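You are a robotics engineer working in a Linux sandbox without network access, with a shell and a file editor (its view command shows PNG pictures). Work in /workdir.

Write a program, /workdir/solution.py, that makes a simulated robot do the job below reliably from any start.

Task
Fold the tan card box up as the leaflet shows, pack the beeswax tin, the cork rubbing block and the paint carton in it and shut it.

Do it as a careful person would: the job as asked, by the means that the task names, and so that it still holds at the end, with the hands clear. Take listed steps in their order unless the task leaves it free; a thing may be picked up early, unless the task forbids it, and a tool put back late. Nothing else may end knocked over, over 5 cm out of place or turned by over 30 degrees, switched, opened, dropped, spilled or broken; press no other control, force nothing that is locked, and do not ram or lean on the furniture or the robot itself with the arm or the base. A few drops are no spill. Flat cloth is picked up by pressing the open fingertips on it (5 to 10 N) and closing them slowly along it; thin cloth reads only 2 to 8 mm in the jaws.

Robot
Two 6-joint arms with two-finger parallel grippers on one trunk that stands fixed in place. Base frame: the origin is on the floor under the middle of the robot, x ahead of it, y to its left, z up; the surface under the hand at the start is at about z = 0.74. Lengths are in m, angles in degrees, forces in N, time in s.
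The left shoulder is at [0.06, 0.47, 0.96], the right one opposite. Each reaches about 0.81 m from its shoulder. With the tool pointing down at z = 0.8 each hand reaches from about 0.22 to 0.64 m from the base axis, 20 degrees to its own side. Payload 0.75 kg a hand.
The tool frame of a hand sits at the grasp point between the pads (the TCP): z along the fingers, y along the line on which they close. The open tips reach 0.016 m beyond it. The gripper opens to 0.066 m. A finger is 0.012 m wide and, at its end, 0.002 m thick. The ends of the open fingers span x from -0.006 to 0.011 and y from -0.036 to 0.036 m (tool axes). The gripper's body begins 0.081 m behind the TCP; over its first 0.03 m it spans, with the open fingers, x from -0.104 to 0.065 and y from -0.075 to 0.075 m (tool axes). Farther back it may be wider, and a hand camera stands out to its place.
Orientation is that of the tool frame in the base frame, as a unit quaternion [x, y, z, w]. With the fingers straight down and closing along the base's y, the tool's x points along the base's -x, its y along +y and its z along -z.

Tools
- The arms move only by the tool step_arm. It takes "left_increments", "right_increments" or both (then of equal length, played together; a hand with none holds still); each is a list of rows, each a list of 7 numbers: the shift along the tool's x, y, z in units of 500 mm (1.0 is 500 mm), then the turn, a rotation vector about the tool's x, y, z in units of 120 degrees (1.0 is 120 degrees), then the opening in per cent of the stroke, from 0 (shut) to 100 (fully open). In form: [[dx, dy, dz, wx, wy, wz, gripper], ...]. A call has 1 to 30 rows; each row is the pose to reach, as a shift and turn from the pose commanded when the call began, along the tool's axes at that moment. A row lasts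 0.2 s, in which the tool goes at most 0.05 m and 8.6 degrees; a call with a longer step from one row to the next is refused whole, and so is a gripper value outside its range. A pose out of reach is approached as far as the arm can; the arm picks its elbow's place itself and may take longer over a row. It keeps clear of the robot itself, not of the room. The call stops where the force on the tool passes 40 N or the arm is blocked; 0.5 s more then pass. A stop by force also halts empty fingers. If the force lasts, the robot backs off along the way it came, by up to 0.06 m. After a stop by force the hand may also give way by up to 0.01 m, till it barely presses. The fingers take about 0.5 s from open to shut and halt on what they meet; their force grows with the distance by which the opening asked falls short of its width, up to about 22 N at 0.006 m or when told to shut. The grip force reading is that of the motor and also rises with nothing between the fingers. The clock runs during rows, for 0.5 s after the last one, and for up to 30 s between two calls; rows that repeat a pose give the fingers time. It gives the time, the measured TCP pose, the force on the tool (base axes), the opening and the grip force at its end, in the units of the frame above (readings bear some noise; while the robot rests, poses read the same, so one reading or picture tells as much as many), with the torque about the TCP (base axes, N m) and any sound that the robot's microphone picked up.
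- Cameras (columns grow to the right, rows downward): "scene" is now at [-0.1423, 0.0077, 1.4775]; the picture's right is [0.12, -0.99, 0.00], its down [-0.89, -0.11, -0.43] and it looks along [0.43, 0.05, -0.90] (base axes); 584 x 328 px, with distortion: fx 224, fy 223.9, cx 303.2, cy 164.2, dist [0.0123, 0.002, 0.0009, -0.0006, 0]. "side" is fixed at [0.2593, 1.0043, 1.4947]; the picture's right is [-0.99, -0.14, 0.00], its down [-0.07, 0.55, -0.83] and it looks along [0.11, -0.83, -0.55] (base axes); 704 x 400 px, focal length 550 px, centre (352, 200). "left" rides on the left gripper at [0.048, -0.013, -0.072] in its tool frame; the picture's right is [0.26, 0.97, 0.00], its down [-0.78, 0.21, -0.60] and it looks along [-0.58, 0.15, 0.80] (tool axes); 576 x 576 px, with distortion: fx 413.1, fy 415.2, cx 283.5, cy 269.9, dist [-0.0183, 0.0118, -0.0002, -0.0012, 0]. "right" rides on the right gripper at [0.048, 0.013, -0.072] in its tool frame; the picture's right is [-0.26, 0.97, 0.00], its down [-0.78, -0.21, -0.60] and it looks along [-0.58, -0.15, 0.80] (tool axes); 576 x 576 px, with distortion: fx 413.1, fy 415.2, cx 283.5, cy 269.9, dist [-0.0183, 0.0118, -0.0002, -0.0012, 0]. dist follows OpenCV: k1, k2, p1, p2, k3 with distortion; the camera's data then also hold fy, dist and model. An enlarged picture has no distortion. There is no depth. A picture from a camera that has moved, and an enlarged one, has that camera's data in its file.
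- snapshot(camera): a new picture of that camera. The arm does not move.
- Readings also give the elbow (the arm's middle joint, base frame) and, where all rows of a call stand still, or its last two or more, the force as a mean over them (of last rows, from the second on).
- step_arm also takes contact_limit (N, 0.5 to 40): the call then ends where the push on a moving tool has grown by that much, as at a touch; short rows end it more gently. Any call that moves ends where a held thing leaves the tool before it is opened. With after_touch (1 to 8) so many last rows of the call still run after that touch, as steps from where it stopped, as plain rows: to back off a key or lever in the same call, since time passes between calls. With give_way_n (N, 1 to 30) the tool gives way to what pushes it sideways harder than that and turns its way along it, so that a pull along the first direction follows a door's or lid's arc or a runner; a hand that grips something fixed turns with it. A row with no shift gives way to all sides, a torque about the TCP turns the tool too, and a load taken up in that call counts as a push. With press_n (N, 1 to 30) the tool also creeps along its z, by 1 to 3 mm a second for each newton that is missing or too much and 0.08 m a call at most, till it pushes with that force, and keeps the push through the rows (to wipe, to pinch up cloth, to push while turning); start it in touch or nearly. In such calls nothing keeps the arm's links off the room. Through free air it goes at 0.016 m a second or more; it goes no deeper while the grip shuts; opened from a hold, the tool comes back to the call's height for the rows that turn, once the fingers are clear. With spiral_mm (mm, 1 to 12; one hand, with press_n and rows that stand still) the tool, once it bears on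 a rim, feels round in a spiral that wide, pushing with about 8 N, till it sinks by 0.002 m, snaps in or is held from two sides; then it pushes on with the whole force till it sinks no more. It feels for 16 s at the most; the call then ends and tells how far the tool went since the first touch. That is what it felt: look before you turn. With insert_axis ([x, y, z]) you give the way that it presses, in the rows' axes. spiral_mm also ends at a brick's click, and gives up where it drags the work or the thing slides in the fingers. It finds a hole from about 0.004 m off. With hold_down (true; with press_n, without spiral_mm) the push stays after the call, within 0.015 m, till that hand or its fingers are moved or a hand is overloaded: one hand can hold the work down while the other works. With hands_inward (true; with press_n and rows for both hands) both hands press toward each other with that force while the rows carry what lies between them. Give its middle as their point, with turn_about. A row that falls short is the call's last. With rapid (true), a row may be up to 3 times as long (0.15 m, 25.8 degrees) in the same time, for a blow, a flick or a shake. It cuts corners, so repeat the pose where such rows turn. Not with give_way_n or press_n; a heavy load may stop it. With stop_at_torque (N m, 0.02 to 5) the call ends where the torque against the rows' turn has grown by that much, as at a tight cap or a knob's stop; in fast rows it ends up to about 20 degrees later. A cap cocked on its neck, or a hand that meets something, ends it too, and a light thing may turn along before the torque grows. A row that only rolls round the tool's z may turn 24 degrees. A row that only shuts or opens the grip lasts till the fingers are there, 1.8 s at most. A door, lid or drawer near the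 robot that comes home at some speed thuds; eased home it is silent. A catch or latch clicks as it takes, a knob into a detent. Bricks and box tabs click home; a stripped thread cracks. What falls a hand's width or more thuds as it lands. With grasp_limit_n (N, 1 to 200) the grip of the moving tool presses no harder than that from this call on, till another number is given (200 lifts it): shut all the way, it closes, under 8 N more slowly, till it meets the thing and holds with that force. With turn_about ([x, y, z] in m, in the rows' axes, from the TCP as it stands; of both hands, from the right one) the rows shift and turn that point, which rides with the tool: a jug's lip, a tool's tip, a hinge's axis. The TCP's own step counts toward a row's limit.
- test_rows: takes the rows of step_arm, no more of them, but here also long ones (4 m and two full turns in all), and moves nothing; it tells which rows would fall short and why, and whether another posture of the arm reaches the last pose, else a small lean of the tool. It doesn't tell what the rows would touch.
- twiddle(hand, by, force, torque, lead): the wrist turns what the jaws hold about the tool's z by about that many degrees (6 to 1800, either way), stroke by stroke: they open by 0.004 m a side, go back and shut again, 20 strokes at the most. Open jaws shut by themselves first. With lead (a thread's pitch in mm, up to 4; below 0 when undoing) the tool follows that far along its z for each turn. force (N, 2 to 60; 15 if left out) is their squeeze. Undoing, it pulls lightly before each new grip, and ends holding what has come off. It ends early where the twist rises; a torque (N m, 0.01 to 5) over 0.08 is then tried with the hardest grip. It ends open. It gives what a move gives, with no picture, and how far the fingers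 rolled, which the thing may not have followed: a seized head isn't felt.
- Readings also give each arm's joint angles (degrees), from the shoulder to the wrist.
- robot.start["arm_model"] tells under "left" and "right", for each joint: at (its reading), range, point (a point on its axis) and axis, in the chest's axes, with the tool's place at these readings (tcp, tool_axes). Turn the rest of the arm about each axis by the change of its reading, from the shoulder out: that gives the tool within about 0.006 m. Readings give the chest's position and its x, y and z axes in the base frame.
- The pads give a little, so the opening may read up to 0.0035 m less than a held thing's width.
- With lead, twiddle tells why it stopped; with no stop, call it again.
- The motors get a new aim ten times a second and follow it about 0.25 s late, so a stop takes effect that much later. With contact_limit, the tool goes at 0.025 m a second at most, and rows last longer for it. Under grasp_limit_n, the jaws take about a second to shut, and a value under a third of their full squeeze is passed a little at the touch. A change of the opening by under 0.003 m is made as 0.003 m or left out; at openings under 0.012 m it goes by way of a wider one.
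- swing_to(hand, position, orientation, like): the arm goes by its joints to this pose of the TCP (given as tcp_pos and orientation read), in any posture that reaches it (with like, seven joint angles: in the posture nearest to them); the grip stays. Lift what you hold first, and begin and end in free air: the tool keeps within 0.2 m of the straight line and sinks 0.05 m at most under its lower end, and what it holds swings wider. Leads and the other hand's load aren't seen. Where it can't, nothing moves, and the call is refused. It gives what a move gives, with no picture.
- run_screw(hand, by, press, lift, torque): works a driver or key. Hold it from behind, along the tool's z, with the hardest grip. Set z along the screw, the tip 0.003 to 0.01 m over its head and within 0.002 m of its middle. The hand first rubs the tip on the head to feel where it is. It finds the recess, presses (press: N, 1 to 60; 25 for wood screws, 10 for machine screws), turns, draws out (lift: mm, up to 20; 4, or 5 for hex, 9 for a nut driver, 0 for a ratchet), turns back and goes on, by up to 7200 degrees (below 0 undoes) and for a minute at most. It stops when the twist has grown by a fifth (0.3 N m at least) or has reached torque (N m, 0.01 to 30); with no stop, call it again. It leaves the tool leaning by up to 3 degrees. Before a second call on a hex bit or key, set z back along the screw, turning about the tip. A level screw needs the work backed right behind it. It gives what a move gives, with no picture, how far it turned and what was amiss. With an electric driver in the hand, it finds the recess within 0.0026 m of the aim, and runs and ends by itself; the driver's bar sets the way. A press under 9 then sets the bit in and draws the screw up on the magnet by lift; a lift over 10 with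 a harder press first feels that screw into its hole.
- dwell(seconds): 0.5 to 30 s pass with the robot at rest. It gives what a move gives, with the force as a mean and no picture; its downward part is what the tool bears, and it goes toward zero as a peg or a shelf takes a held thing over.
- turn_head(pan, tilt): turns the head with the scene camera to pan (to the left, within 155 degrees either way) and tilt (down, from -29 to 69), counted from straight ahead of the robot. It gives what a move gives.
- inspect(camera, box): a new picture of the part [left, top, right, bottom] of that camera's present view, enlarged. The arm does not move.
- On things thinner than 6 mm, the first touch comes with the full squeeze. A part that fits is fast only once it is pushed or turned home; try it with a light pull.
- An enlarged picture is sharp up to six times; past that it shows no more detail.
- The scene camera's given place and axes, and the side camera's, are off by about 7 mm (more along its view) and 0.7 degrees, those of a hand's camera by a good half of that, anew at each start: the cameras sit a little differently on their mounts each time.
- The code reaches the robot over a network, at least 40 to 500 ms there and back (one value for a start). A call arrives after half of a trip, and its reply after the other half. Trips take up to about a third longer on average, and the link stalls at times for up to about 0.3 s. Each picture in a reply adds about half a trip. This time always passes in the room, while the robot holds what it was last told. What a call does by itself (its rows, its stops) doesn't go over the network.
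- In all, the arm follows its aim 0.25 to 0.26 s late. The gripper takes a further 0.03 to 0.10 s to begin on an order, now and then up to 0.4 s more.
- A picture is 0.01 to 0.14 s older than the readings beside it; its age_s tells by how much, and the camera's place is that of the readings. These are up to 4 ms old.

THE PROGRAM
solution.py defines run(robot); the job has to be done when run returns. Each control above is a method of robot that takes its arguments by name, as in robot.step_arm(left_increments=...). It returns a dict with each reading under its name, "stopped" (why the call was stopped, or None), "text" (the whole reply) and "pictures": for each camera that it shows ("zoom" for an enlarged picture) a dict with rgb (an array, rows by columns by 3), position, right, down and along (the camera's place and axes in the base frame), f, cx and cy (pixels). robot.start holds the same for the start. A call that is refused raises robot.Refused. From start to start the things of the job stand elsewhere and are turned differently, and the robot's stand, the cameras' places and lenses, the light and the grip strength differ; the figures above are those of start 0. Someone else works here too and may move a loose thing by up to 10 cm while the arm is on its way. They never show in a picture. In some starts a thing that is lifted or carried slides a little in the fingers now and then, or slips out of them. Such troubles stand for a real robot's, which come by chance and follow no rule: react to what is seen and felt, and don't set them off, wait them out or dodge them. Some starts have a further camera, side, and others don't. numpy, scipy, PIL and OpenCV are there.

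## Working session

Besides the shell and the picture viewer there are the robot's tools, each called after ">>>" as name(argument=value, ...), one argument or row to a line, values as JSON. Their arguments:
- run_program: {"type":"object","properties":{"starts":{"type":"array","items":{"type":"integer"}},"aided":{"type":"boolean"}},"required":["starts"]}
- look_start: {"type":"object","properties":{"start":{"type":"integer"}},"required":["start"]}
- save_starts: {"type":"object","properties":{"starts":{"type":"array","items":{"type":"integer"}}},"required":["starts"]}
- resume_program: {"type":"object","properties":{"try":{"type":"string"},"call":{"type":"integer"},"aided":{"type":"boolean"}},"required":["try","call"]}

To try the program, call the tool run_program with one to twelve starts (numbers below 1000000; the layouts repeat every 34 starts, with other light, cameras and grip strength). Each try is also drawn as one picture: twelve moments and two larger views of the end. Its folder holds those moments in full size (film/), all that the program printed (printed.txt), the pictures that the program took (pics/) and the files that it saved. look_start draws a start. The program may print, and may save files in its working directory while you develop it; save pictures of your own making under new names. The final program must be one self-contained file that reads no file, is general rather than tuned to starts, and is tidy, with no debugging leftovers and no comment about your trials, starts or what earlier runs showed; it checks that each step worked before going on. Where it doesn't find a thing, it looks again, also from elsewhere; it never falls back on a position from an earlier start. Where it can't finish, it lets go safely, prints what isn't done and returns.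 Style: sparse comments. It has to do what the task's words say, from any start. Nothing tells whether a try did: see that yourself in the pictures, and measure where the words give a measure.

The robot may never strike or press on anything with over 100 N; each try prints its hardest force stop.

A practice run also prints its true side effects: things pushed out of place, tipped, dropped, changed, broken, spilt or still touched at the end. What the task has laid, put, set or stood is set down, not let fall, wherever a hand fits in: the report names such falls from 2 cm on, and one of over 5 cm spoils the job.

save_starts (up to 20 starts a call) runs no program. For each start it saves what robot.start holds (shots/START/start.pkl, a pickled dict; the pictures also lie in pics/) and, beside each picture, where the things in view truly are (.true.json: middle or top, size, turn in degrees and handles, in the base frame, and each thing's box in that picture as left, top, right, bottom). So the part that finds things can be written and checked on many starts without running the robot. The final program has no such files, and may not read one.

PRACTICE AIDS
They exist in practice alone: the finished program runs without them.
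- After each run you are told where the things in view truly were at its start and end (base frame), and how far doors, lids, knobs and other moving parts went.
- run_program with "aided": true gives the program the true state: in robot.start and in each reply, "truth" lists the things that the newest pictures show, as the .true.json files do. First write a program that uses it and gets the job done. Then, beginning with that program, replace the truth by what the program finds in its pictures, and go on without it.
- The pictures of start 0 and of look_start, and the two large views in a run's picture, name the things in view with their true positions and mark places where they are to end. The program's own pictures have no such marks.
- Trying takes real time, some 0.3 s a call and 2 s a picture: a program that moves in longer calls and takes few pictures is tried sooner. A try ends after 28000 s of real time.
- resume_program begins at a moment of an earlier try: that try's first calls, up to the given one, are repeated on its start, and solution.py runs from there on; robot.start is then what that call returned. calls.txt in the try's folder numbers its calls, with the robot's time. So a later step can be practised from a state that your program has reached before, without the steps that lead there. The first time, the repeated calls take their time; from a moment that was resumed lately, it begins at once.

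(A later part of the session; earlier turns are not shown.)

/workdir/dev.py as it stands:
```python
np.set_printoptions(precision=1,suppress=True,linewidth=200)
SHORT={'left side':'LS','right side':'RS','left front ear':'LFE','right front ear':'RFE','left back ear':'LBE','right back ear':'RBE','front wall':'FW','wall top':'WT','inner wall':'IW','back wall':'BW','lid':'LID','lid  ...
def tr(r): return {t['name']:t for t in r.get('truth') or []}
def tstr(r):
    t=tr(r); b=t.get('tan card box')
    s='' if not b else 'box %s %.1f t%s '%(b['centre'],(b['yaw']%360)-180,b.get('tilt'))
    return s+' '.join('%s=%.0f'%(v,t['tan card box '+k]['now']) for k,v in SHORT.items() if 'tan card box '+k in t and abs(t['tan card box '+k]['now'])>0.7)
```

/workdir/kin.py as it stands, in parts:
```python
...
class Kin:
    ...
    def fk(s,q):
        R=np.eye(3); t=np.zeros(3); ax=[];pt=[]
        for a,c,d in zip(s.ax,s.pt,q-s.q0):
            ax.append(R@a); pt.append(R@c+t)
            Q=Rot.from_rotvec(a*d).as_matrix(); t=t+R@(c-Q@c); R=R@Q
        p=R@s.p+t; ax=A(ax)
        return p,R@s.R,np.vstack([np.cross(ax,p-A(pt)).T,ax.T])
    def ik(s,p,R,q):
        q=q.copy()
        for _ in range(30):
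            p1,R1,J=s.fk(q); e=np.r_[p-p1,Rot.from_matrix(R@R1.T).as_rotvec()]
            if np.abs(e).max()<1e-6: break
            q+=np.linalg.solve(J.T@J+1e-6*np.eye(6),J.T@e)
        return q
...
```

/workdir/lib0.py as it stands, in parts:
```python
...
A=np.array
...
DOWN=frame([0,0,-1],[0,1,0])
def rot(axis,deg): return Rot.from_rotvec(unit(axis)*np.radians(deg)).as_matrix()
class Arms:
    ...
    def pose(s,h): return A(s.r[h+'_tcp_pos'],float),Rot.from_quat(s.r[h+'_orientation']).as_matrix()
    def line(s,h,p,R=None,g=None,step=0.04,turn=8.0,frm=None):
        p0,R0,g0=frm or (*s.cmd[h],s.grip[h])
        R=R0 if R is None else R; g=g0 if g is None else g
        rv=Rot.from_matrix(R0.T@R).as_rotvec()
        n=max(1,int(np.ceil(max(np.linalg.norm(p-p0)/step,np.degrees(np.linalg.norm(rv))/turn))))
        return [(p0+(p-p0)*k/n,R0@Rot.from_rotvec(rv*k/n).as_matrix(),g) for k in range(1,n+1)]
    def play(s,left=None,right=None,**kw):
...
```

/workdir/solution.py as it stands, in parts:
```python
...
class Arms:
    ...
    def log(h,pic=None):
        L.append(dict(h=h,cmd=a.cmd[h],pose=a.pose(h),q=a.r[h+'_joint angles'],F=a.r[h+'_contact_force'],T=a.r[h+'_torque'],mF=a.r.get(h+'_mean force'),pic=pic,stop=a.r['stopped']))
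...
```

```bash
cd /workdir; sed -n '/^class Kin/,/^if __name/p' kin.py | head -n -1 > kin_c.py; cat lib0.py dev.py kin_c.py > solution.py; cat >> solution.py <<'E'
import pickle
def run(robot):
    a=Arms(robot); h='left'
    np.set_printoptions(precision=2)
    K=Kin(robot.start['arm_model'][h],A([0,0,0.96]))
    def meas():
        q=np.radians(A(a.r[h+'_joint angles'])[[0,1,3,4,5,6]]); p,R,J=K.fk(q); pm,Rm=a.pose(h)
        e=np.r_[pm-p,Rot.from_matrix(Rm@R.T).as_rotvec()]; w=np.r_[[1/5e-5]*3,[1/6e-4]*3]
        return q+np.linalg.lstsq(np.vstack([J*w[:,None],np.eye(6)/5e-4]),np.r_[e*w,np.zeros(6)],rcond=None)[0]
    a.play(left=a.line('left',A([0.35,0.08,0.85]),rot([1,0,0],-20)@rot([0,0,1],-90)@DOWN),right=a.line('right',A([0.3,-0.45,1.0]),DOWN))
    q0=K.ik(*a.cmd[h],meas())
    for j in (1,2,0,4,3):
        print('joint',j)
        for d in [0.5,1,1.5,2,2.5,3,3,3,2.5,2,1.5,1,0.5,0,-.5,-1,-1.5,-1.5,-1.5,'d',2,-2,0]:
            if d=='d':
                a.r=robot.dwell(seconds=10)
            else:
                q=q0.copy(); q[j]+=np.radians(d); p,R,_=K.fk(q)
                a.play(left=[(p,R,0)])
            print(d,np.degrees(meas()-q0),A(a.r['left_contact_force']),A(a.r['left_torque']))
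E
```

```text
(no output)
```

>>> run_program(
  starts=[4],
)

```text
start 4: the program ran to its end; ended at 177 s after 116 calls; force stops 0; side effects: none; picture: runs/007_start4/film.png
truly, at the start (base frame, m): tan card box middle [0.326, 0.027, 0.741], turned -175.0 degrees; beeswax tin middle [0.567, -0.113, 0.75], turned -142.0 degrees; tan card box inside top [0.326, 0.026, 0.743], turned -175.0 degrees; cork rubbing block middle [0.519, 0.007, 0.75], turned 99.0 degrees; paint carton middle [0.542, 0.131, 0.75], turned 9.0 degrees; tan card box left front ear middle [0.432, 0.149, 0.741], turned to -0.0 degrees (shut 90.0, open 0.0); tan card box wall top middle [0.314, 0.166, 0.741], turned to -0.0 degrees (shut 90.0, open 0.0); tan card box inner wall middle [0.312, 0.193, 0.741], turned to -0.0 degrees (shut 90.0, open 0.0); tan card box front wall middle [0.317, 0.138, 0.741], turned to -0.0 degrees (shut 90.0, open 0.0); tan card box left side middle [0.442, 0.037, 0.741], turned to 0.0 degrees (shut 90.0, open 0.0); tan card box lid middle [0.344, -0.189, 0.741], turned to 0.0 degrees (shut 90.0, open 0.0); tan card box right front ear middle [0.201, 0.13, 0.741], turned to -0.0 degrees (shut 90.0, open 0.0); tan card box back wall middle [0.335, -0.084, 0.741], turned to -0.0 degrees (shut 90.0, open 0.0); tan card box right lid wing middle [0.238, -0.201, 0.741], turned to 0.0 degrees (shut 90.0, open 0.0); tan card box right back ear middle [0.219, -0.093, 0.741], turned to 0.0 degrees (shut 90.0, open 0.0); tan card box left lid wing middle [0.45, -0.184, 0.741], turned to 0.0 degrees (shut 90.0, open 0.0)
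truly, at the end (base frame, m): tan card box middle [0.326, 0.027, 0.741], turned -175.0 degrees; beeswax tin middle [0.567, -0.113, 0.75], turned -142.0 degrees; tan card box inside top [0.326, 0.026, 0.743], turned -175.0 degrees; cork rubbing block middle [0.519, 0.007, 0.75], turned 99.0 degrees; paint carton middle [0.542, 0.131, 0.75], turned 9.0 degrees; tan card box front wall middle [0.317, 0.138, 0.741], turned to -0.0 degrees (shut 90.0, open 0.0); tan card box wall top middle [0.314, 0.166, 0.741], turned to -0.0 degrees (shut 90.0, open 0.0); tan card box left side middle [0.442, 0.037, 0.741], turned to 0.0 degrees (shut 90.0, open 0.0); tan card box left front ear middle [0.432, 0.149, 0.741], turned to -0.0 degrees (shut 90.0, open 0.0); tan card box inner wall middle [0.312, 0.193, 0.741], turned to -0.0 degrees (shut 90.0, open 0.0); tan card box right side middle [0.21, 0.018, 0.741], turned to 0.0 degrees (shut 90.0, open 0.0); tan card box right front ear middle [0.201, 0.13, 0.741], turned to -0.0 degrees (shut 90.0, open 0.0); tan card box back wall middle [0.335, -0.084, 0.741], turned to -0.0 degrees (shut 90.0, open 0.0); tan card box left back ear middle [0.45, -0.073, 0.741], turned to 0.0 degrees (shut 90.0, open 0.0); tan card box right back ear middle [0.219, -0.093, 0.741], turned to 0.0 degrees (shut 90.0, open 0.0); tan card box lid middle [0.344, -0.189, 0.741], turned to 0.0 degrees (shut 90.0, open 0.0)
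truly, parts that move: tan card box left front ear turns from 90 (shut) to 0 (open) degrees: -0 at the start, -0 to -0 on the way, -0 at the end; tan card box wall top turns from 90 (shut) to 0 (open) degrees: -0 at the start, -0 to -0 on the way, -0 at the end; tan card box inner wall turns from 90 (shut) to 0 (open) degrees: -0 at the start, -0 to -0 on the way, -0 at the end; tan card box front wall turns from 90 (shut) to 0 (open) degrees: -0 at the start, -0 to -0 on the way, -0 at the end; tan card box left side turns from 90 (shut) to 0 (open) degrees: 0 at the start, 0 to 0 on the way, 0 at the end; tan card box lid turns from 90 (shut) to 0 (open) degrees: 0 at the start, 0 to 0 on the way, 0 at the end; tan card box right front ear turns from 90 (shut) to 0 (open) degrees: -0 at the start, -0 to -0 on the way, -0 at the end; tan card box back wall turns from 90 (shut) to 0 (open) degrees: -0 at the start, -0 to -0 on the way, -0 at the end
4]
-0.5 [ 0.04  0.   -0.26 -0.43  0.25  0.25] [-1.9  3.1 -0.2] [ 0.23  0.19 -0.07]
-1 [ 0.07  0.04 -0.31 -0.51 -0.67  0.49] [ 0.1 -0.7  0.6] [ 0.12  0.12 -0.03]
-1.5 [ 0.05  0.06 -0.32 -0.43 -0.94  0.16] [ 0.4 -0.5  0.8] [ 0.22  0.15 -0.09]
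-1.5 [ 0.05  0.07 -0.33 -0.43 -0.95  0.16] [0.2 0.6 1. ] [ 0.23  0.19 -0.1 ]
-1.5 [ 0.05  0.07 -0.33 -0.43 -0.95  0.16] [0.4 0.9 1.7] [ 0.2   0.15 -0.09]
d [ 0.03  0.08 -0.34 -0.37 -1.06  0.13] [-0.2 -0.7 -0.1] [ 0.13  0.09 -0.04]
2 [ 0.08  0.08 -0.34 -0.45  1.85  0.45] [-0.3  1.3 -0.5] [-0.15 -0.18  0.08]
-2 [ 0.03  0.09 -0.37 -0.32 -1.14  0.37] [-3.9  5.   1.1] [ 0.11  0.23 -0.05]
0 [ 0.09  0.09 -0.36 -0.43 -0.24  0.37] [-0.8  2.8 -0.2] [-0.14 -0.2   0.08]
joint 3
0.5 [ 0.1   0.11 -0.39  0.05 -0.17  0.08] [ 0.5 -1.3  0.6] [-0.04 -0.12  0.01]
1 [ 0.09  0.1  -0.34  0.46 -0.12  0.07] [ 3.1 -3.2  1.4] [ 0.12  0.02 -0.14]
1.5 [ 0.11  0.12 -0.31  0.87 -0.16  0.15] [ 2.2 -1.3  0. ] [ 0.01 -0.08 -0.06]
2 [ 0.13  0.11 -0.28  1.49 -0.09  0.28] [-2.   1.5  0.3] [-0.13 -0.28  0.05]
2.5 [ 0.11  0.08 -0.27  1.9  -0.06  0.18] [-1.6  0.8 -0.4] [-0.03 -0.17 -0.04]
3 [ 0.09  0.09 -0.28  2.19  0.03  0.29] [-0.7  0.9 -1.3] [-0.07 -0.29  0.04]
3 [ 0.12  0.11 -0.3   2.2   0.02  0.3 ] [-0.8  1.9 -0.5] [-0.1  -0.3   0.02]
3 [ 0.11  0.13 -0.32  2.19  0.05  0.3 ] [-0.7  0.9 -0.6] [-0.1  -0.24 -0.01]
2.5 [ 0.12  0.12 -0.32  2.26  0.06  0.28] [-0.5  1.3 -0.2] [-0.06 -0.1   0.02]
2 [ 0.15  0.14 -0.32  1.79  0.05  0.35] [ 0.5 -0.3  0.2] [-0.12  0.01  0.06]
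1.5 [ 0.07  0.12 -0.33  1.61  0.15 -0.21] [-0.8 -0.3  0. ] [-0.14 -0.14  0.09]
1 [ 0.07  0.12 -0.3   1.36  0.11 -0.16] [ 1.5 -1.1  0.9] [0.04 0.08 0.05]
0.5 [ 0.09  0.11 -0.25  0.25  0.06  0.24] [ 1.1 -1.1  1.4] [ 0.12  0.26 -0.1 ]
0 [ 0.09  0.11 -0.24 -0.02  0.05  0.31] [-1.8  1.  -0.4] [-0.11 -0.05  0.07]
-0.5 [ 0.09  0.09 -0.26 -0.32  0.07 -0.1 ] [-1.7  0.1  0.9] [-0.15 -0.07  0.06]
-1 [ 0.1   0.12 -0.28 -1.32  0.2   0.4 ] [-3.9  6.1 -0.7] [-0.2  -0.17  0.1 ]
-1.5 [ 0.09  0.13 -0.29 -1.63  0.13  0.16] [ 3.7 -2.4  1.3] [0.14 0.25 0.  ]
-1.5 [ 0.09  0.13 -0.26 -1.63  0.07  0.16] [ 3.1 -2.6  1.2] [ 0.12  0.26 -0.03]
-1.5 [ 0.09  0.13 -0.24 -1.63  0.07  0.16] [ 2.2 -3.3  1.2] [ 0.1   0.27 -0.01]
d [ 0.13  0.1  -0.08 -1.63 -0.05  0.13] [ 0.6 -1.   0.4] [0.06 0.14 0.  ]
2 [ 0.15  0.13 -0.09  1.37 -0.05  0.16] [-0.5  0.4  0.6] [ 0.   -0.05 -0.02]
-2 [ 0.09  0.14 -0.12 -1.55  0.05 -0.15] [-1.2  1.5 -1.6] [-0.21 -0.16  0.13]
0 [ 0.04  0.14 -0.16 -0.73  0.14  0.19] [-2.   2.6 -0.1] [ 0.02 -0.1  -0.04]
```

```bash
cd /workdir; cat runs/007_start4/printed.txt | head -96 | cut -c1-72
```

```text
joint 1
0.5 [-0.18 -0.19 -0.37 -0.12  0.44 -0.03] [-1.2  0.2  4. ] [ 0.14  0.11 
1 [-0.15  0.5  -0.39 -0.15  0.37 -0.05] [-3.3  4.5  1.6] [-0.09 -0.03  0
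1.5 [-0.09  0.84 -0.28 -0.23  0.01 -0.02] [-2.2  3.1  1.1] [-0.15 -0.16 
2 [-0.07  1.21 -0.27 -0.25 -0.05  0.04] [0.7 2.  4.3] [ 0.   -0.02 -0.02
2.5 [ 0.08  1.81 -0.27 -0.42  0.03  0.36] [-1.7  2.8  1.9] [0.02 0.03 0.
3 [ 0.08  2.14 -0.26 -0.53  0.04  0.38] [-1.2  1.9  2.4] [-0.09 -0.09  0
3 [ 0.11  2.34 -0.27 -0.53  0.02  0.38] [-2.5  3.6  1.8] [-0.09 -0.05  0
3 [ 0.11  2.35 -0.26 -0.51  0.02  0.41] [-1.6  3.4  2.6] [-0.03  0.01  0
2.5 [ 0.12  2.37 -0.28 -0.32  0.33  0.16] [ 2.1 -1.9  1.8] [ 0.15  0.09 
2 [ 0.11  2.37 -0.26 -0.17  0.37 -0.04] [ 2.1 -3.1  0.5] [ 0.11  0.17 -0
1.5 [ 0.11  2.35 -0.15 -0.23  0.24  0.06] [ 0.7 -2.2 -3.7] [-0.2  -0.2  
1 [ 0.09  2.35 -0.17 -0.23  0.37  0.1 ] [ 2.5 -3.8 -4.9] [-0.1  -0.18  0
0.5 [ 0.1   1.99 -0.17 -0.41  0.33  0.1 ] [ 6.2 -6.3 -4.5] [ 0.08  0.06 
0 [ 0.09  1.56 -0.14 -0.41  0.17  0.07] [ 1.8 -3.1 -6.3] [-0.21 -0.17  0
-0.5 [ 0.06  1.05 -0.14 -0.23  0.15 -0.13] [ 4.2 -5.8 -4.8] [ 0.01 -0.13
-1 [ 0.05  0.46 -0.14 -0.23  0.13  0.15] [ 4.6 -5.5 -4.1] [ 0.12  0.06 -
-1.5 [ 0.05  0.02 -0.12 -0.44  0.26  0.26] [ 1.7 -2.3 -6.5] [-0.17 -0.2 
-1.5 [ 0.05 -0.02 -0.14 -0.43  0.28  0.26] [ 2.6 -2.4 -5.6] [-0.18 -0.15
-1.5 [ 0.05 -0.04 -0.17 -0.43  0.36  0.26] [ 3.5 -3.2 -5.5] [-0.17 -0.16
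d [ 0.09 -0.36 -0.28 -0.55  0.48  0.24] [ 3.5 -3.1 -4.4] [-0.11 -0.1   0
2 [ 0.09  1.29 -0.28 -0.15  0.13 -0.32] [ 1.5 -2.5  3.7] [ 0.17  0.15 -0
-2 [ 0.04 -0.21 -0.19 -0.25 -0.08 -0.05] [ 4.9 -5.8 -4.2] [ 0.08  0.02 -
0 [ 0.06 -0.31 -0.19 -0.13 -0.04 -0.25] [-2.4  2.9  0.4] [-0.2  -0.14  0
joint 2
0.5 [ 0.06 -0.31  0.1  -0.32 -0.15  0.27] [ 2.2 -2.4  1.1] [-0.19 -0.2  
1 [ 0.05 -0.28  0.53 -0.31 -0.08  0.28] [ 2.6 -2.1  2.1] [-0.07 -0.03  0
1.5 [ 0.06 -0.29  0.96 -0.37 -0.05  0.25] [ 2.9 -3.4  1.7] [-0.15 -0.03 
2 [ 0.04 -0.29  1.65 -0.32 -0.16  0.29] [ 0.8 -0.4  0.8] [-0.1  -0.14  0
2.5 [ 0.07 -0.32  2.02 -0.43 -0.16  0.28] [ 1.9 -3.1  1.3] [-0.22 -0.18 
3 [ 0.07 -0.3   2.56 -0.44 -0.14  0.26] [ 2.4 -1.9  1.5] [-0.16 -0.15  0
3 [ 0.09 -0.3   2.6  -0.49 -0.13  0.28] [ 1.  -1.4  0. ] [-0.16 -0.14  0
3 [ 0.09 -0.28  2.61 -0.49 -0.06  0.32] [ 2.2 -1.5  0.4] [-0.16 -0.13  0
2.5 [ 0.1  -0.25  2.65 -0.23 -0.06  0.  ] [-0.8 -0.7  2.1] [ 0.26  0.18 
2 [ 0.07 -0.27  2.38 -0.14  0.08 -0.05] [-6.4  7.   0.3] [-0.21 -0.15  0
1.5 [ 0.1  -0.24  1.76 -0.23  0.17  0.05] [-5.7  6.1  0.2] [-0.09 -0.06 
1 [ 0.08 -0.25  1.19 -0.24  0.15  0.06] [-5.6  6.4 -1.3] [-0.15 -0.13  0
0.5 [ 0.08 -0.23  0.94 -0.31  0.23  0.07] [-3.6  3.3  1.1] [ 0.17  0.21 
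0 [ 0.08 -0.19  0.03 -0.41  0.44  0.09] [-4.3  5.   0.8] [ 0.17  0.2  -0
-0.5 [ 0.12 -0.22 -0.34 -0.62  0.38  0.76] [-4.8  5.6  0.4] [ 0.11  0.17
-1 [ 0.14 -0.18 -0.75 -0.23  0.35  0.47] [-4.9  4.7 -0.4] [ 0.11  0.12 -
-1.5 [ 0.13 -0.15 -1.08 -0.46  0.26  0.46] [-4.6  6.5 -0.8] [ 0.11  0.23
-1.5 [ 0.15 -0.12 -1.3  -0.53  0.23  0.47] [-4.   5.5 -0.2] [ 0.08  0.16
-1.5 [ 0.15 -0.1  -1.36 -0.5   0.23  0.46] [-5.3  4.9 -1. ] [ 0.09  0.15
d [ 0.2  -0.1  -1.58 -0.53  0.14  0.49] [-0.4  1.9  0.1] [ 0.    0.09 -0
2 [ 0.21 -0.11  1.06 -0.4   0.35  0.3 ] [ 1.8 -2.9  2.2] [ 0.04 -0.05 -0
-2 [ 0.16 -0.09 -1.54 -0.43  0.39  0.28] [-4.2  5.7 -0.9] [ 0.01  0.14 -
0 [ 0.17 -0.09 -0.61 -0.45  0.33  0.18] [ 3.6 -3.7  2.7] [ 0.23  0.19 -0
joint 0
0.5 [ 0.51 -0.08 -0.32 -0.43  0.04  0.4 ] [ 4.5 -4.1  2.2] [ 0.12  0.25 
1 [ 0.86 -0.07 -0.3  -0.42  0.34  0.48] [-2.3  2.1  0. ] [-0.17 -0.15  0
1.5 [ 1.4  -0.1  -0.28 -0.27  0.16  0.26] [ 1.5 -0.7  0.6] [ 0.01  0.08 
2 [ 2.04 -0.12 -0.28 -0.72  0.16  0.44] [0.2 0.8 1.5] [ 0.06  0.1  -0.01
2.5 [ 2.24 -0.12 -0.24 -0.18  0.16  0.1 ] [-1.4  2.4  0.1] [-0.06 -0.24 
3 [ 2.96 -0.1  -0.24 -0.43  0.14  0.36] [ 1.  -1.1  2. ] [ 0.14  0.26 -0
3 [ 3.02 -0.09 -0.2  -0.43  0.07  0.38] [ 1.9 -0.2  2. ] [ 0.12  0.19 -0
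3 [ 3.02 -0.09 -0.19 -0.43  0.07  0.38] [1.2 0.1 2.7] [ 0.14  0.24 -0.07
2.5 [ 2.83 -0.11 -0.19 -0.53  0.06  0.27] [-2.1  0.7  0.2] [-0.06 -0.05 
2 [ 2.14 -0.07 -0.23 -0.03  0.05 -0.34] [-1.   0.7  0.9] [-0.08 -0.05  0
1.5 [ 1.78 -0.03 -0.24 -0.34  0.36  0.06] [-0.5  0.7  1.5] [ 0.1   0.03 
1 [ 1.14 -0.02 -0.24 -0.35  0.27  0.06] [-0.7 -1.7  0. ] [ 0.11  0.07 -0
0.5 [ 0.8  -0.02 -0.25 -0.51  0.25  0.01] [-3.7  3.3 -0.9] [-0.05 -0.1  
0 [ 0.11 -0.04 -0.21 -0.15  0.19 -0.13] [ 0.7 -1.2  0.7] [ 0.16  0.16 -0
-0.5 [-0.34 -0.02 -0.21 -0.12  0.17 -0.13] [ 0.1 -1.7  0.5] [ 0.14  0.1 
-1 [-0.67 -0.05 -0.16 -0.37  0.14  0.24] [ 0.5 -1.   0.1] [ 0.13  0.24 -
-1.5 [-1.23 -0.03 -0.2  -0.24  0.15  0.06] [-0.6 -0.5  0.4] [ 0.08  0.03
-1.5 [-1.34 -0.03 -0.18 -0.04  0.13 -0.03] [ 0.4 -0.7  0.3] [ 0.18  0.1 
-1.5 [-1.34 -0.01 -0.19 -0.04  0.12 -0.03] [ 0.2 -0.7  1.4] [ 0.13  0.06
d [-1.41  0.03 -0.11 -0.05  0.04 -0.04] [-0.2  0.2  0.7] [ 0.06  0.07 -0
2 [ 2.   -0.01 -0.12 -0.34  0.08  0.5 ] [0.  0.3 0.4] [ 0.03 -0.05  0.01
-2 [-1.81  0.05 -0.09 -0.25  0.14  0.15] [ 5.1 -6.3  0.5] [ 0.05  0.06 -
0 [-0.14  0.01  0.05 -0.4   0.24  0.38] [ 2.3 -3.2  0.3] [ 0.2   0.18 -0
joint 4
0.5 [-0.09 -0.02  0.07 -0.11  0.17 -0.29] [ 1.3 -0.9 -0.5] [-0.11 -0.22 
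1 [-0.07 -0.02  0.1  -0.23  0.65 -0.02] [ 0.4 -0.5 -1.6] [-0.12 -0.09  0
1.5 [-0.02 -0.02  0.07 -0.36  1.13  0.24] [-2.2  2.8 -1.7] [-0.2  -0.18 
2 [-0.01  0.01 -0.   -0.44  1.91  0.38] [-3.4  4.1 -1.1] [-0.15 -0.2   0
2.5 [-0.01  0.02 -0.06 -0.45  2.65  0.27] [-5.2  5.4 -1.2] [-0.11 -0.19 
3 [ 0.02 -0.01 -0.06 -0.36  3.04  0.46] [-4.3  5.4 -1.7] [-0.18 -0.19  0
3 [ 0.02 -0.   -0.12 -0.35  3.15  0.43] [-4.7  4.6 -1.4] [-0.19 -0.15  0
3 [ 0.02  0.   -0.15 -0.34  3.14  0.44] [-2.5  3.1  0.6] [-0.17 -0.16  0
2.5 [ 0.03  0.02 -0.16 -0.31  2.8   0.41] [0.2 1.  0.3] [ 0.13  0.19 -0.
2 [ 0.01  0.01 -0.18 -0.32  2.51  0.27] [ 0.5 -0.5  0.2] [ 0.2   0.2  -0
1.5 [ 0.01 -0.   -0.19 -0.31  2.34  0.17] [-4.2  5.4 -0.6] [ 0.14  0.19 
1 [ 0.02  0.02 -0.24 -0.45  1.54  0.38] [0.3 0.6 0.6] [ 0.16  0.2  -0.05
0.5 [ 0.02  0.03 -0.28 -0.42  1.05  0.29] [-2.5  2.9  0.9] [ 0.22  0.24 
0 [ 0.03  0.01 -0.24 -0.48  0.46  0.27] [-2.5  1.3  1. ] [ 0.21  0.22 -0
-0.5 [ 0.04  0.   -0.26 -0.43  0.25  0.25] [-1.9  3.1 -0.2] [ 0.23  0.19
-1 [ 0.07  0.04 -0.31 -0.51 -0.67  0.49] [ 0.1 -0.7  0.6] [ 0.12  0.12 -
-1.5 [ 0.05  0.06 -0.32 -0.43 -0.94  0.16] [ 0.4 -0.5  0.8] [ 0.22  0.15
-1.5 [ 0.05  0.07 -0.33 -0.43 -0.95  0.16] [0.2 0.6 1. ] [ 0.23  0.19 -0
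-1.5 [ 0.05  0.07 -0.33 -0.43 -0.95  0.16] [0.4 0.9 1.7] [ 0.2   0.15 -0
d [ 0.03  0.08 -0.34 -0.37 -1.06  0.13] [-0.2 -0.7 -0.1] [ 0.13  0.09 -0
2 [ 0.08  0.08 -0.34 -0.45  1.85  0.45] [-0.3  1.3 -0.5] [-0.15 -0.18  0
-2 [ 0.03  0.09 -0.37 -0.32 -1.14  0.37] [-3.9  5.   1.1] [ 0.11  0.23 -
0 [ 0.09  0.09 -0.36 -0.43 -0.24  0.37] [-0.8  2.8 -0.2] [-0.14 -0.2   0
```

```bash
cd /workdir; cat > vis0.py <<'E'
from lib0 import *
from scipy.optimize import least_squares
from scipy.ndimage import map_coordinates
HALF=[(0,188.7),(33,188.7),(35,191.7),(66,191.7),(68,188.7),(86,188.7),(88.7,135.6),(93,135.6),None,(95,135.6),(95,142.7),(128.7,142.7),(138.3,123),(138.3,83.3),(140.3,83.3),(140.3,-83.3),(138.3,-83.3),(138.3,-119.3),(128.3,-139),(95,-139),None,
(87.3,-141.7),(95,-142.6),(103,-148),(110,-156),(117,-166),(123,-176),(127.7,-185.3),(127.7,-274.3),(87.3,-290),(87.3,-297.3),(82,-297.3),(70.5,-337.5),(0,-337.5)]
SLOT=[(32.7,82),(32.7,77.3),(69,77.3),(69,82),(32.7,82)]
def outline(ds=4):
    P=[];N=[]
    for ch in(HALF,SLOT):
        for a,b in zip(ch,ch[1:]):
            if a is None or b is None: continue
            a,b=A(a,float),A(b,float); L=np.linalg.norm(b-a); n=int(L/ds)
            for t in (np.arange(n)+.5)/max(n,1):
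                p=a+(b-a)*t; d=(b-a)/L
                for sg in(1,-1): P.append([sg*p[0],p[1],3]); N.append([sg*-d[1],d[0],0])
    return A(P)/1000,A(N)
def undist(c):
    if 'dist' not in c: return c
    K=A([[c['f'],0,c['cx']],[0,c['fy'],c['cy']],[0,0,1]])
    c=dict(c); c['rgb']=cv2.undistort(c['rgb'],K,A(c.pop('dist'),float)); return c
def campose(c): return A(c['position'],float),Rot.from_matrix(np.column_stack([c['right'],c['down'],c['along']])).as_matrix()
def pix(c,p,R,P):
    d=(P-p)@R; z=np.maximum(d[:,2],1e-3)
    return np.column_stack([c['cx']+c['f']*d[:,0]/z,c['cy']+c.get('fy',c['f'])*d[:,1]/z])
def fitcam(c,p,R,P,N,ranges=(60,40,25,15,8,5,3,3)):
    im=cv2.GaussianBlur(c['rgb'].astype(np.float32),(0,0),0.8)
    tan=(im[...,0]-im[...,2])
    sat=im.max(2)-im.min(2)
    grey=((sat<0.24*im.max(2))|(im.max(2)<25)).astype(np.uint8)
    bad=cv2.dilate(cv2.morphologyEx(grey,cv2.MORPH_OPEN,np.ones((11,11))),np.ones((7,7))).astype(np.float32)
    x=np.zeros(6)
    def cur(x): 
        Q=Rot.from_rotvec(x[3:]).as_matrix(); piv=p+R[:,2]*0.1
        return piv+Q@(p-piv)+x[:3],Q@R
    for rg in ranges:
        u=pix(c,*cur(x),P); T=np.cross(N,[0,0,1]); t=pix(c,*cur(x),P+T*1e-3)-u; n=pix(c,*cur(x),P+N*1e-3)-u
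        t/=np.linalg.norm(t,axis=1)[:,None]+1e-9; n-=t*(n*t).sum(1)[:,None]; n/=np.linalg.norm(n,axis=1)[:,None]+1e-9
        s=np.arange(-rg-1,rg+1.01,0.5); S=u[:,None]+n[:,None]*s[None,:,None]
        v=map_coordinates(tan,[S[...,1],S[...,0]],order=1,cval=np.nan); b=map_coordinates(bad,[S[...,1],S[...,0]],order=0,cval=1)
        g=np.nan_to_num(v[:,:-4]-v[:,4:])*(b[:,2:-2]<.5); k=g.argmax(1); i=np.arange(len(P))
        ok=(g[i,k]>12)&(k>0)&(k<g.shape[1]-1)&(((P-cur(x)[0])@cur(x)[1])[:,2]>0.03)
        k=np.clip(k,1,g.shape[1]-2); den=g[i,k-1]-2*g[i,k]+g[i,k+1]
        off=s[2:-2][k]+0.25*(g[i,k-1]-g[i,k+1])/np.where(den<0,den,-1e9)
        M=(u+n*off[:,None])[ok]; nn=n[ok]
        f=lambda x:np.r_[((pix(c,*cur(x),P[ok])-M)*nn).sum(1),x[:3]/0.008*max(rg/8,.5),x[3:]/0.06*max(rg/8,.5)]
        r=least_squares(f,x,loss='cauchy',f_scale=max(rg/6,0.7),x_scale=[.001]*3+[.01]*3); x=r.x
    res=r.fun[:-6]; cov=np.linalg.inv(r.jac.T@r.jac)
    return *cur(x),int((abs(res)<1).sum()),len(res),np.sqrt(np.diag(cov))
def draw(c,p,R,P):
    im=c['rgb'].copy()
    for u in pix(c,p,R,P):
        if np.abs(u).max()<2000: cv2.circle(im,(int(round(u[0])),int(round(u[1]))),1,(255,0,255),-1)
    return im
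E
cat > t1.py <<'E'
import pickle,sys
from vis0 import *
np.set_printoptions(precision=1,suppress=True,linewidth=200)
P,N=outline()
for run,O,yaw in(('006_start4',[0.326,0.027,0.74],4.75),('006_start1',[0.332,0.065,0.74],9.1)):
    D=pickle.load(open(f'runs/{run}/log.pkl','rb')); B=rot([0,0,1],yaw); O=A(O); ims=[]; out=[]
    for l in D['L']:
        if not l['pic']: continue
        c=undist(l['pic']); p,R=campose(c)
        p1,R1,n,m,sd=fitcam(c,B.T@(p-O),B.T@R,P,N)
        ims.append(draw(c,p1,R1,P))
        p1=O+B@p1;R1=B@R1; Q=R1@R.T; tip=l['pose'][0]+l['pose'][1][:,2]*.016
        dt=p1+Q@(tip-p)-tip
        out.append((l,p1,R1,p,R,n,m,sd))
        if len(ims)%2: print(l['h'][0],A(l['q'])[[0,1,3,4,5,6]].round().astype(int),n,m,'dtip',dt*1000,'rot',np.degrees(Rot.from_matrix(Q).as_rotvec()),'tool',l['pose'][1].T@np.degrees(Rot.from_matrix(Q).as_rotvec()),'sd %.1f'%(sd[:3].max()*1000))
    pickle.dump(out,open(run+'.fit','wb'))
    Image.fromarray(np.vstack([np.hstack([cv2.resize(i,(384,384)) for i in ims[k:k+20:4]]) for k in(0,20,36)])).save('m.png')
E
python3 t1.py
```

```text
l [ 40  18 117  48  30 -56] 134 135 dtip [9.3 1.9 3.5] rot [-2.4 -0.4  3.9] tool [-0.8 -3.3 -3.2] sd 1.4
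l [ 46  32  82  -2  56 -72] 238 239 dtip [-3.8 -2.  -0.1] rot [-3.4  1.8  1.6] tool [-0.2 -3.5 -2.2] sd 0.5
l [ 52   7 122  23  24 -64] 193 194 dtip [2.5 1.5 3.5] rot [-2.6  0.6  3.1] tool [-1.3 -1.8 -3.4] sd 0.8
l [ 48  47  53   7  92 -63] 196 201 dtip [-5.1 -5.5  0.8] rot [-4.   2.2  1. ] tool [ 0.7 -4.7  0. ] sd 0.3
l [ 47  18 112  37  47 -38] 193 198 dtip [ 5.8 -5.   5.4] rot [-3.   0.3  3.7] tool [ 0.8 -3.8 -2.8] sd 0.6
l [ 46  22  90   9  60 -10] 146 152 dtip [-2.1 -6.5  2.2] rot [-3.9  1.   2. ] tool [ 2.8 -2.7 -2.1] sd 1.4
l [ 40  24 102  42  44 -14] 114 117 dtip [ 9.6 -1.2  5.8] rot [-3.2 -0.3  3.7] tool [ 2.2 -3.4 -2.7] sd 1.3
l [ 45  38  67  15  72 -22] 127 127 dtip [-1.6 -5.3  5.1] rot [-4.   1.2  1.7] tool [ 2.7 -3.3 -1.4] sd 1.8
l [ 56  36  75   1  67 -19] 128 129 dtip [-6.5 -4.3  2. ] rot [-3.3  2.1  1.9] tool [ 2.8 -2.6 -1.9] sd 3.0
l [54 49 42  5 93 27] 99 100 dtip [-2.5 -5.  -0.9] rot [-4.2  2.2  0.2] tool [4.7 0.  0.2] sd 2.5
l [ 58  36  82 -10  53 -31] 156 156 dtip [-5.9 -0.7 -1.3] rot [-2.9  2.2  1.8] tool [ 1.9 -2.6 -2.5] sd 1.1
l [43 34 80  6 65 -4] 91 94 dtip [-2.  -6.2  1.7] rot [-3.9  0.8  2.1] tool [ 3.3 -2.4 -1.9] sd 1.1
l [ 46   7 125  48  28 -85] 215 216 dtip [6.4 1.6 4.2] rot [-2.2  0.1  3.8] tool [-2.1 -1.9 -3.3] sd 0.6
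l [ 59  43  74  -7  55 -57] 131 134 dtip [-4.4 -0.1 -1.7] rot [-2.8  2.5  1.6] tool [ 0.8 -3.3 -2.3] sd 0.6
r [ 51  36  80  12  57 -21] 116 118 dtip [-3.6  0.8  2.1] rot [-0.1 -2.7  2.9] tool [ 1.9 -0.5 -3.4] sd 1.2
r [52 40 67 11 73 -6] 122 124 dtip [-3.8  1.1  2.2] rot [-0.  -2.6  2.7] tool [ 2.1 -1.  -2.9] sd 1.2
r [ 51  33  82  26  78 -10] 176 179 dtip [-2.4  0.3  0.1] rot [ 0.5 -2.5  2.6] tool [ 2.2 -0.7 -2.9] sd 0.4
r [ 51  30  96  48  48 -91] 124 134 dtip [-0.8 -2.3 -1.4] rot [ 0.2 -2.9  2.6] tool [ 0.7  1.  -3.7] sd 0.9
r [ 58  45  56   5  83 -18] 125 129 dtip [-2.4  1.4  2.1] rot [ 0.3 -2.3  2.7] tool [ 2.2 -0.6 -2.7] sd 0.8
r [ 52  36  68  13  80 -67] 130 133 dtip [1.4 0.8 1.4] rot [ 0.3 -2.1  2.8] tool [ 1.5  1.1 -3. ] sd 1.1
r [52 53 46  9 78 -1] 82 85 dtip [-3.5  0.3  2.6] rot [-0.  -2.3  2.6] tool [ 1.7 -1.  -2.9] sd 2.0
r [ 53  33  73  14  73 -24] 152 156 dtip [-2.1  0.3  1.3] rot [ 0.2 -2.5  2.7] tool [ 2.1 -0.3 -3. ] sd 0.8
r [ 45   5 119  27  29 -71] 153 153 dtip [-3.   0.4  2. ] rot [-0.7 -3.1  2.6] tool [ 1.3  0.2 -3.9] sd 1.2
r [ 63  40  71  -8  68 -36] 135 142 dtip [-2.7  2.6  4.3] rot [ 0.1 -2.   3.1] tool [ 2.2 -0.  -2.9] sd 1.1
r [ 42  19  99  17  45 -85] 193 195 dtip [-0.9 -0.1  2.4] rot [-0.5 -2.7  2.9] tool [ 1.3  0.8 -3.7] sd 0.9
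r [ 42  28  93  42  66 -96] 128 138 dtip [ 0.8 -2.6 -2.5] rot [ 0.3 -2.7  2.5] tool [ 0.6  1.5 -3.3] sd 1.3
r [52 27 85  8 68 27] 68 68 dtip [-3.4  3.9  5.6] rot [-0.3 -1.6  2.9] tool [ 1. -1. -3.] sd 15.7
r [ 39  36  90  31  57 -89] 71 111 dtip [-36.  -35.8  20.1] rot [-1.8 -5.2 -4.8] tool [6.  3.  2.9] sd 1.4
l [ 40  18 117  48  30 -55] 136 136 dtip [-1.8  0.9  2.9] rot [-0.  -2.1  1.5] tool [-2.1 -1.4 -0.2] sd 1.1
l [ 46  32  82  -2  56 -72] 203 204 dtip [-6.3 -1.8  2.2] rot [-1.8 -1.2 -0.2] tool [-1.9 -1.   0.1] sd 0.5
l [ 52   7 122  22  24 -63] 198 201 dtip [-5.1  0.2  3.4] rot [-1.3 -1.8  0.9] tool [-2.2 -0.9 -0.1] sd 0.6
l [ 48  47  52   7  92 -63] 157 159 dtip [-5.6 -3.7  1.9] rot [-2.  -1.1 -0. ] tool [-1.7 -1.5  0.4] sd 0.5
l [ 47  18 112  37  46 -38] 172 173 dtip [-2.4 -3.3  3.4] rot [-0.8 -2.   1.4] tool [-1.5 -2.  -0.3] sd 0.5
l [ 46  22  90   9  61 -10] 124 124 dtip [-4.7 -7.3  3.1] rot [-1.5 -1.3  0.3] tool [-0.2 -2.  -0. ] sd 2.3
l [ 40  25 102  41  44 -14] 89 91 dtip [-3.6 -0.7  8.8] rot [ 0.1 -1.8  1.9] tool [-1.1 -2.3 -0.6] sd 4.4
l [ 45  38  67  15  72 -21] 126 126 dtip [-5.1 -5.6  4. ] rot [-1.4 -1.5  0.5] tool [-0.6 -2.   0. ] sd 0.9
l [ 56  36  75   1  67 -20] 83 105 dtip [-59.2 -12.4  42.9] rot [ 4.7 -3.6  5.7] tool [-4.9  3.5 -5.6] sd 1.4
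l [54 49 41  5 93 27] 83 84 dtip [-4.9 -9.7  1.4] rot [-1.7 -1.1 -0.1] tool [ 1.  -1.7  0.3] sd 7.8
l [ 58  36  81 -10  53 -31] 146 146 dtip [-9.6 -3.8  2.3] rot [-1.7 -0.9 -0.2] tool [-1.  -1.7 -0.1] sd 1.1
l [43 34 80  6 65 -4] 87 88 dtip [-4.6 -6.7  1.5] rot [-1.8 -1.8 -0. ] tool [ 0.  -2.5  0.3] sd 1.8
l [ 47   7 125  47  28 -84] 193 196 dtip [-2.6  2.3  2.2] rot [-0.4 -2.   1.5] tool [-2.5 -0.2 -0.2] sd 0.5
l [ 59  43  74  -7  55 -57] 122 122 dtip [-7.5 -2.   1.9] rot [-1.9 -0.7 -0.4] tool [-1.5 -1.4  0.1] sd 0.6
r [ 52  35  80  13  57 -21] 121 121 dtip [ 4.5 -4.3 -3.2] rot [-2.   1.1 -3.3] tool [0.5 1.8 3.6] sd 0.9
r [52 40 66 12 74 -6] 106 108 dtip [ 4.5 -5.5 -2.6] rot [-2.7  0.3 -3.5] tool [1.4 1.6 3.8] sd 1.6
r [ 51  33  82  27  78 -10] 209 210 dtip [ 4.2 -5.9 -2.3] rot [-3.7  0.7 -2.6] tool [1.1 1.8 4. ] sd 0.3
r [ 51  30  96  48  48 -91] 88 104 dtip [ 44.5 -33.5  46.7] rot [-7.6  3.4  1.9] tool [-5.6  6.   2.4] sd 1.9
r [ 58  45  55   6  84 -18] 132 137 dtip [ 5.9 -5.1 -1.2] rot [-2.6 -0.4 -3.8] tool [0.9 1.9 4.1] sd 0.7
r [ 52  36  68  13  80 -67] 161 165 dtip [ 5.2 -2.9 -1.3] rot [-2.7  0.7 -3.2] tool [-1.2  1.6  3.8] sd 0.9
r [52 53 46  9 78 -1] 75 76 dtip [ 5.3 -6.1 -3.3] rot [-2.2  0.2 -3.5] tool [1.4 1.3 3.7] sd 6.6
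r [ 53  33  73  14  73 -24] 173 175 dtip [ 5.  -4.4 -2.1] rot [-2.6  0.6 -3.3] tool [0.6 2.  3.8] sd 0.8
r [ 44   5 119  28  29 -72] 194 194 dtip [ 1.4  0.5 -2.5] rot [-0.5  2.7 -2.3] tool [-1.3  1.   3.2] sd 0.8
r [ 63  40  71  -8  68 -36] 73 108 dtip [-38.9 -21.5  21.7] rot [-3.5 -4.9 -9.7] tool [3.5 5.5 9.4] sd 0.9
r [ 42  19  99  18  45 -86] 232 233 dtip [ 1.9 -0.4 -1.6] rot [-1.2  2.2 -2.9] tool [-1.5  0.8  3.4] sd 0.6
r [ 42  28  92  42  67 -96] 123 124 dtip [ 1.8 -1.3 -1. ] rot [-2.8  2.7 -1.7] tool [-1.8  0.7  3.7] sd 1.5
r [51 27 85  8 69 26] 73 73 dtip [ 3.2 -6.7 -4.8] rot [-2.5 -0.5 -3.5] tool [2.2 0.1 3.7] sd 11.3
r [ 39  36  90  32  56 -89] 163 182 dtip [ 1.9 -0.9 -1.1] rot [-2.1  2.4 -2.4] tool [-1.6  0.8  3.5] sd 0.6
```

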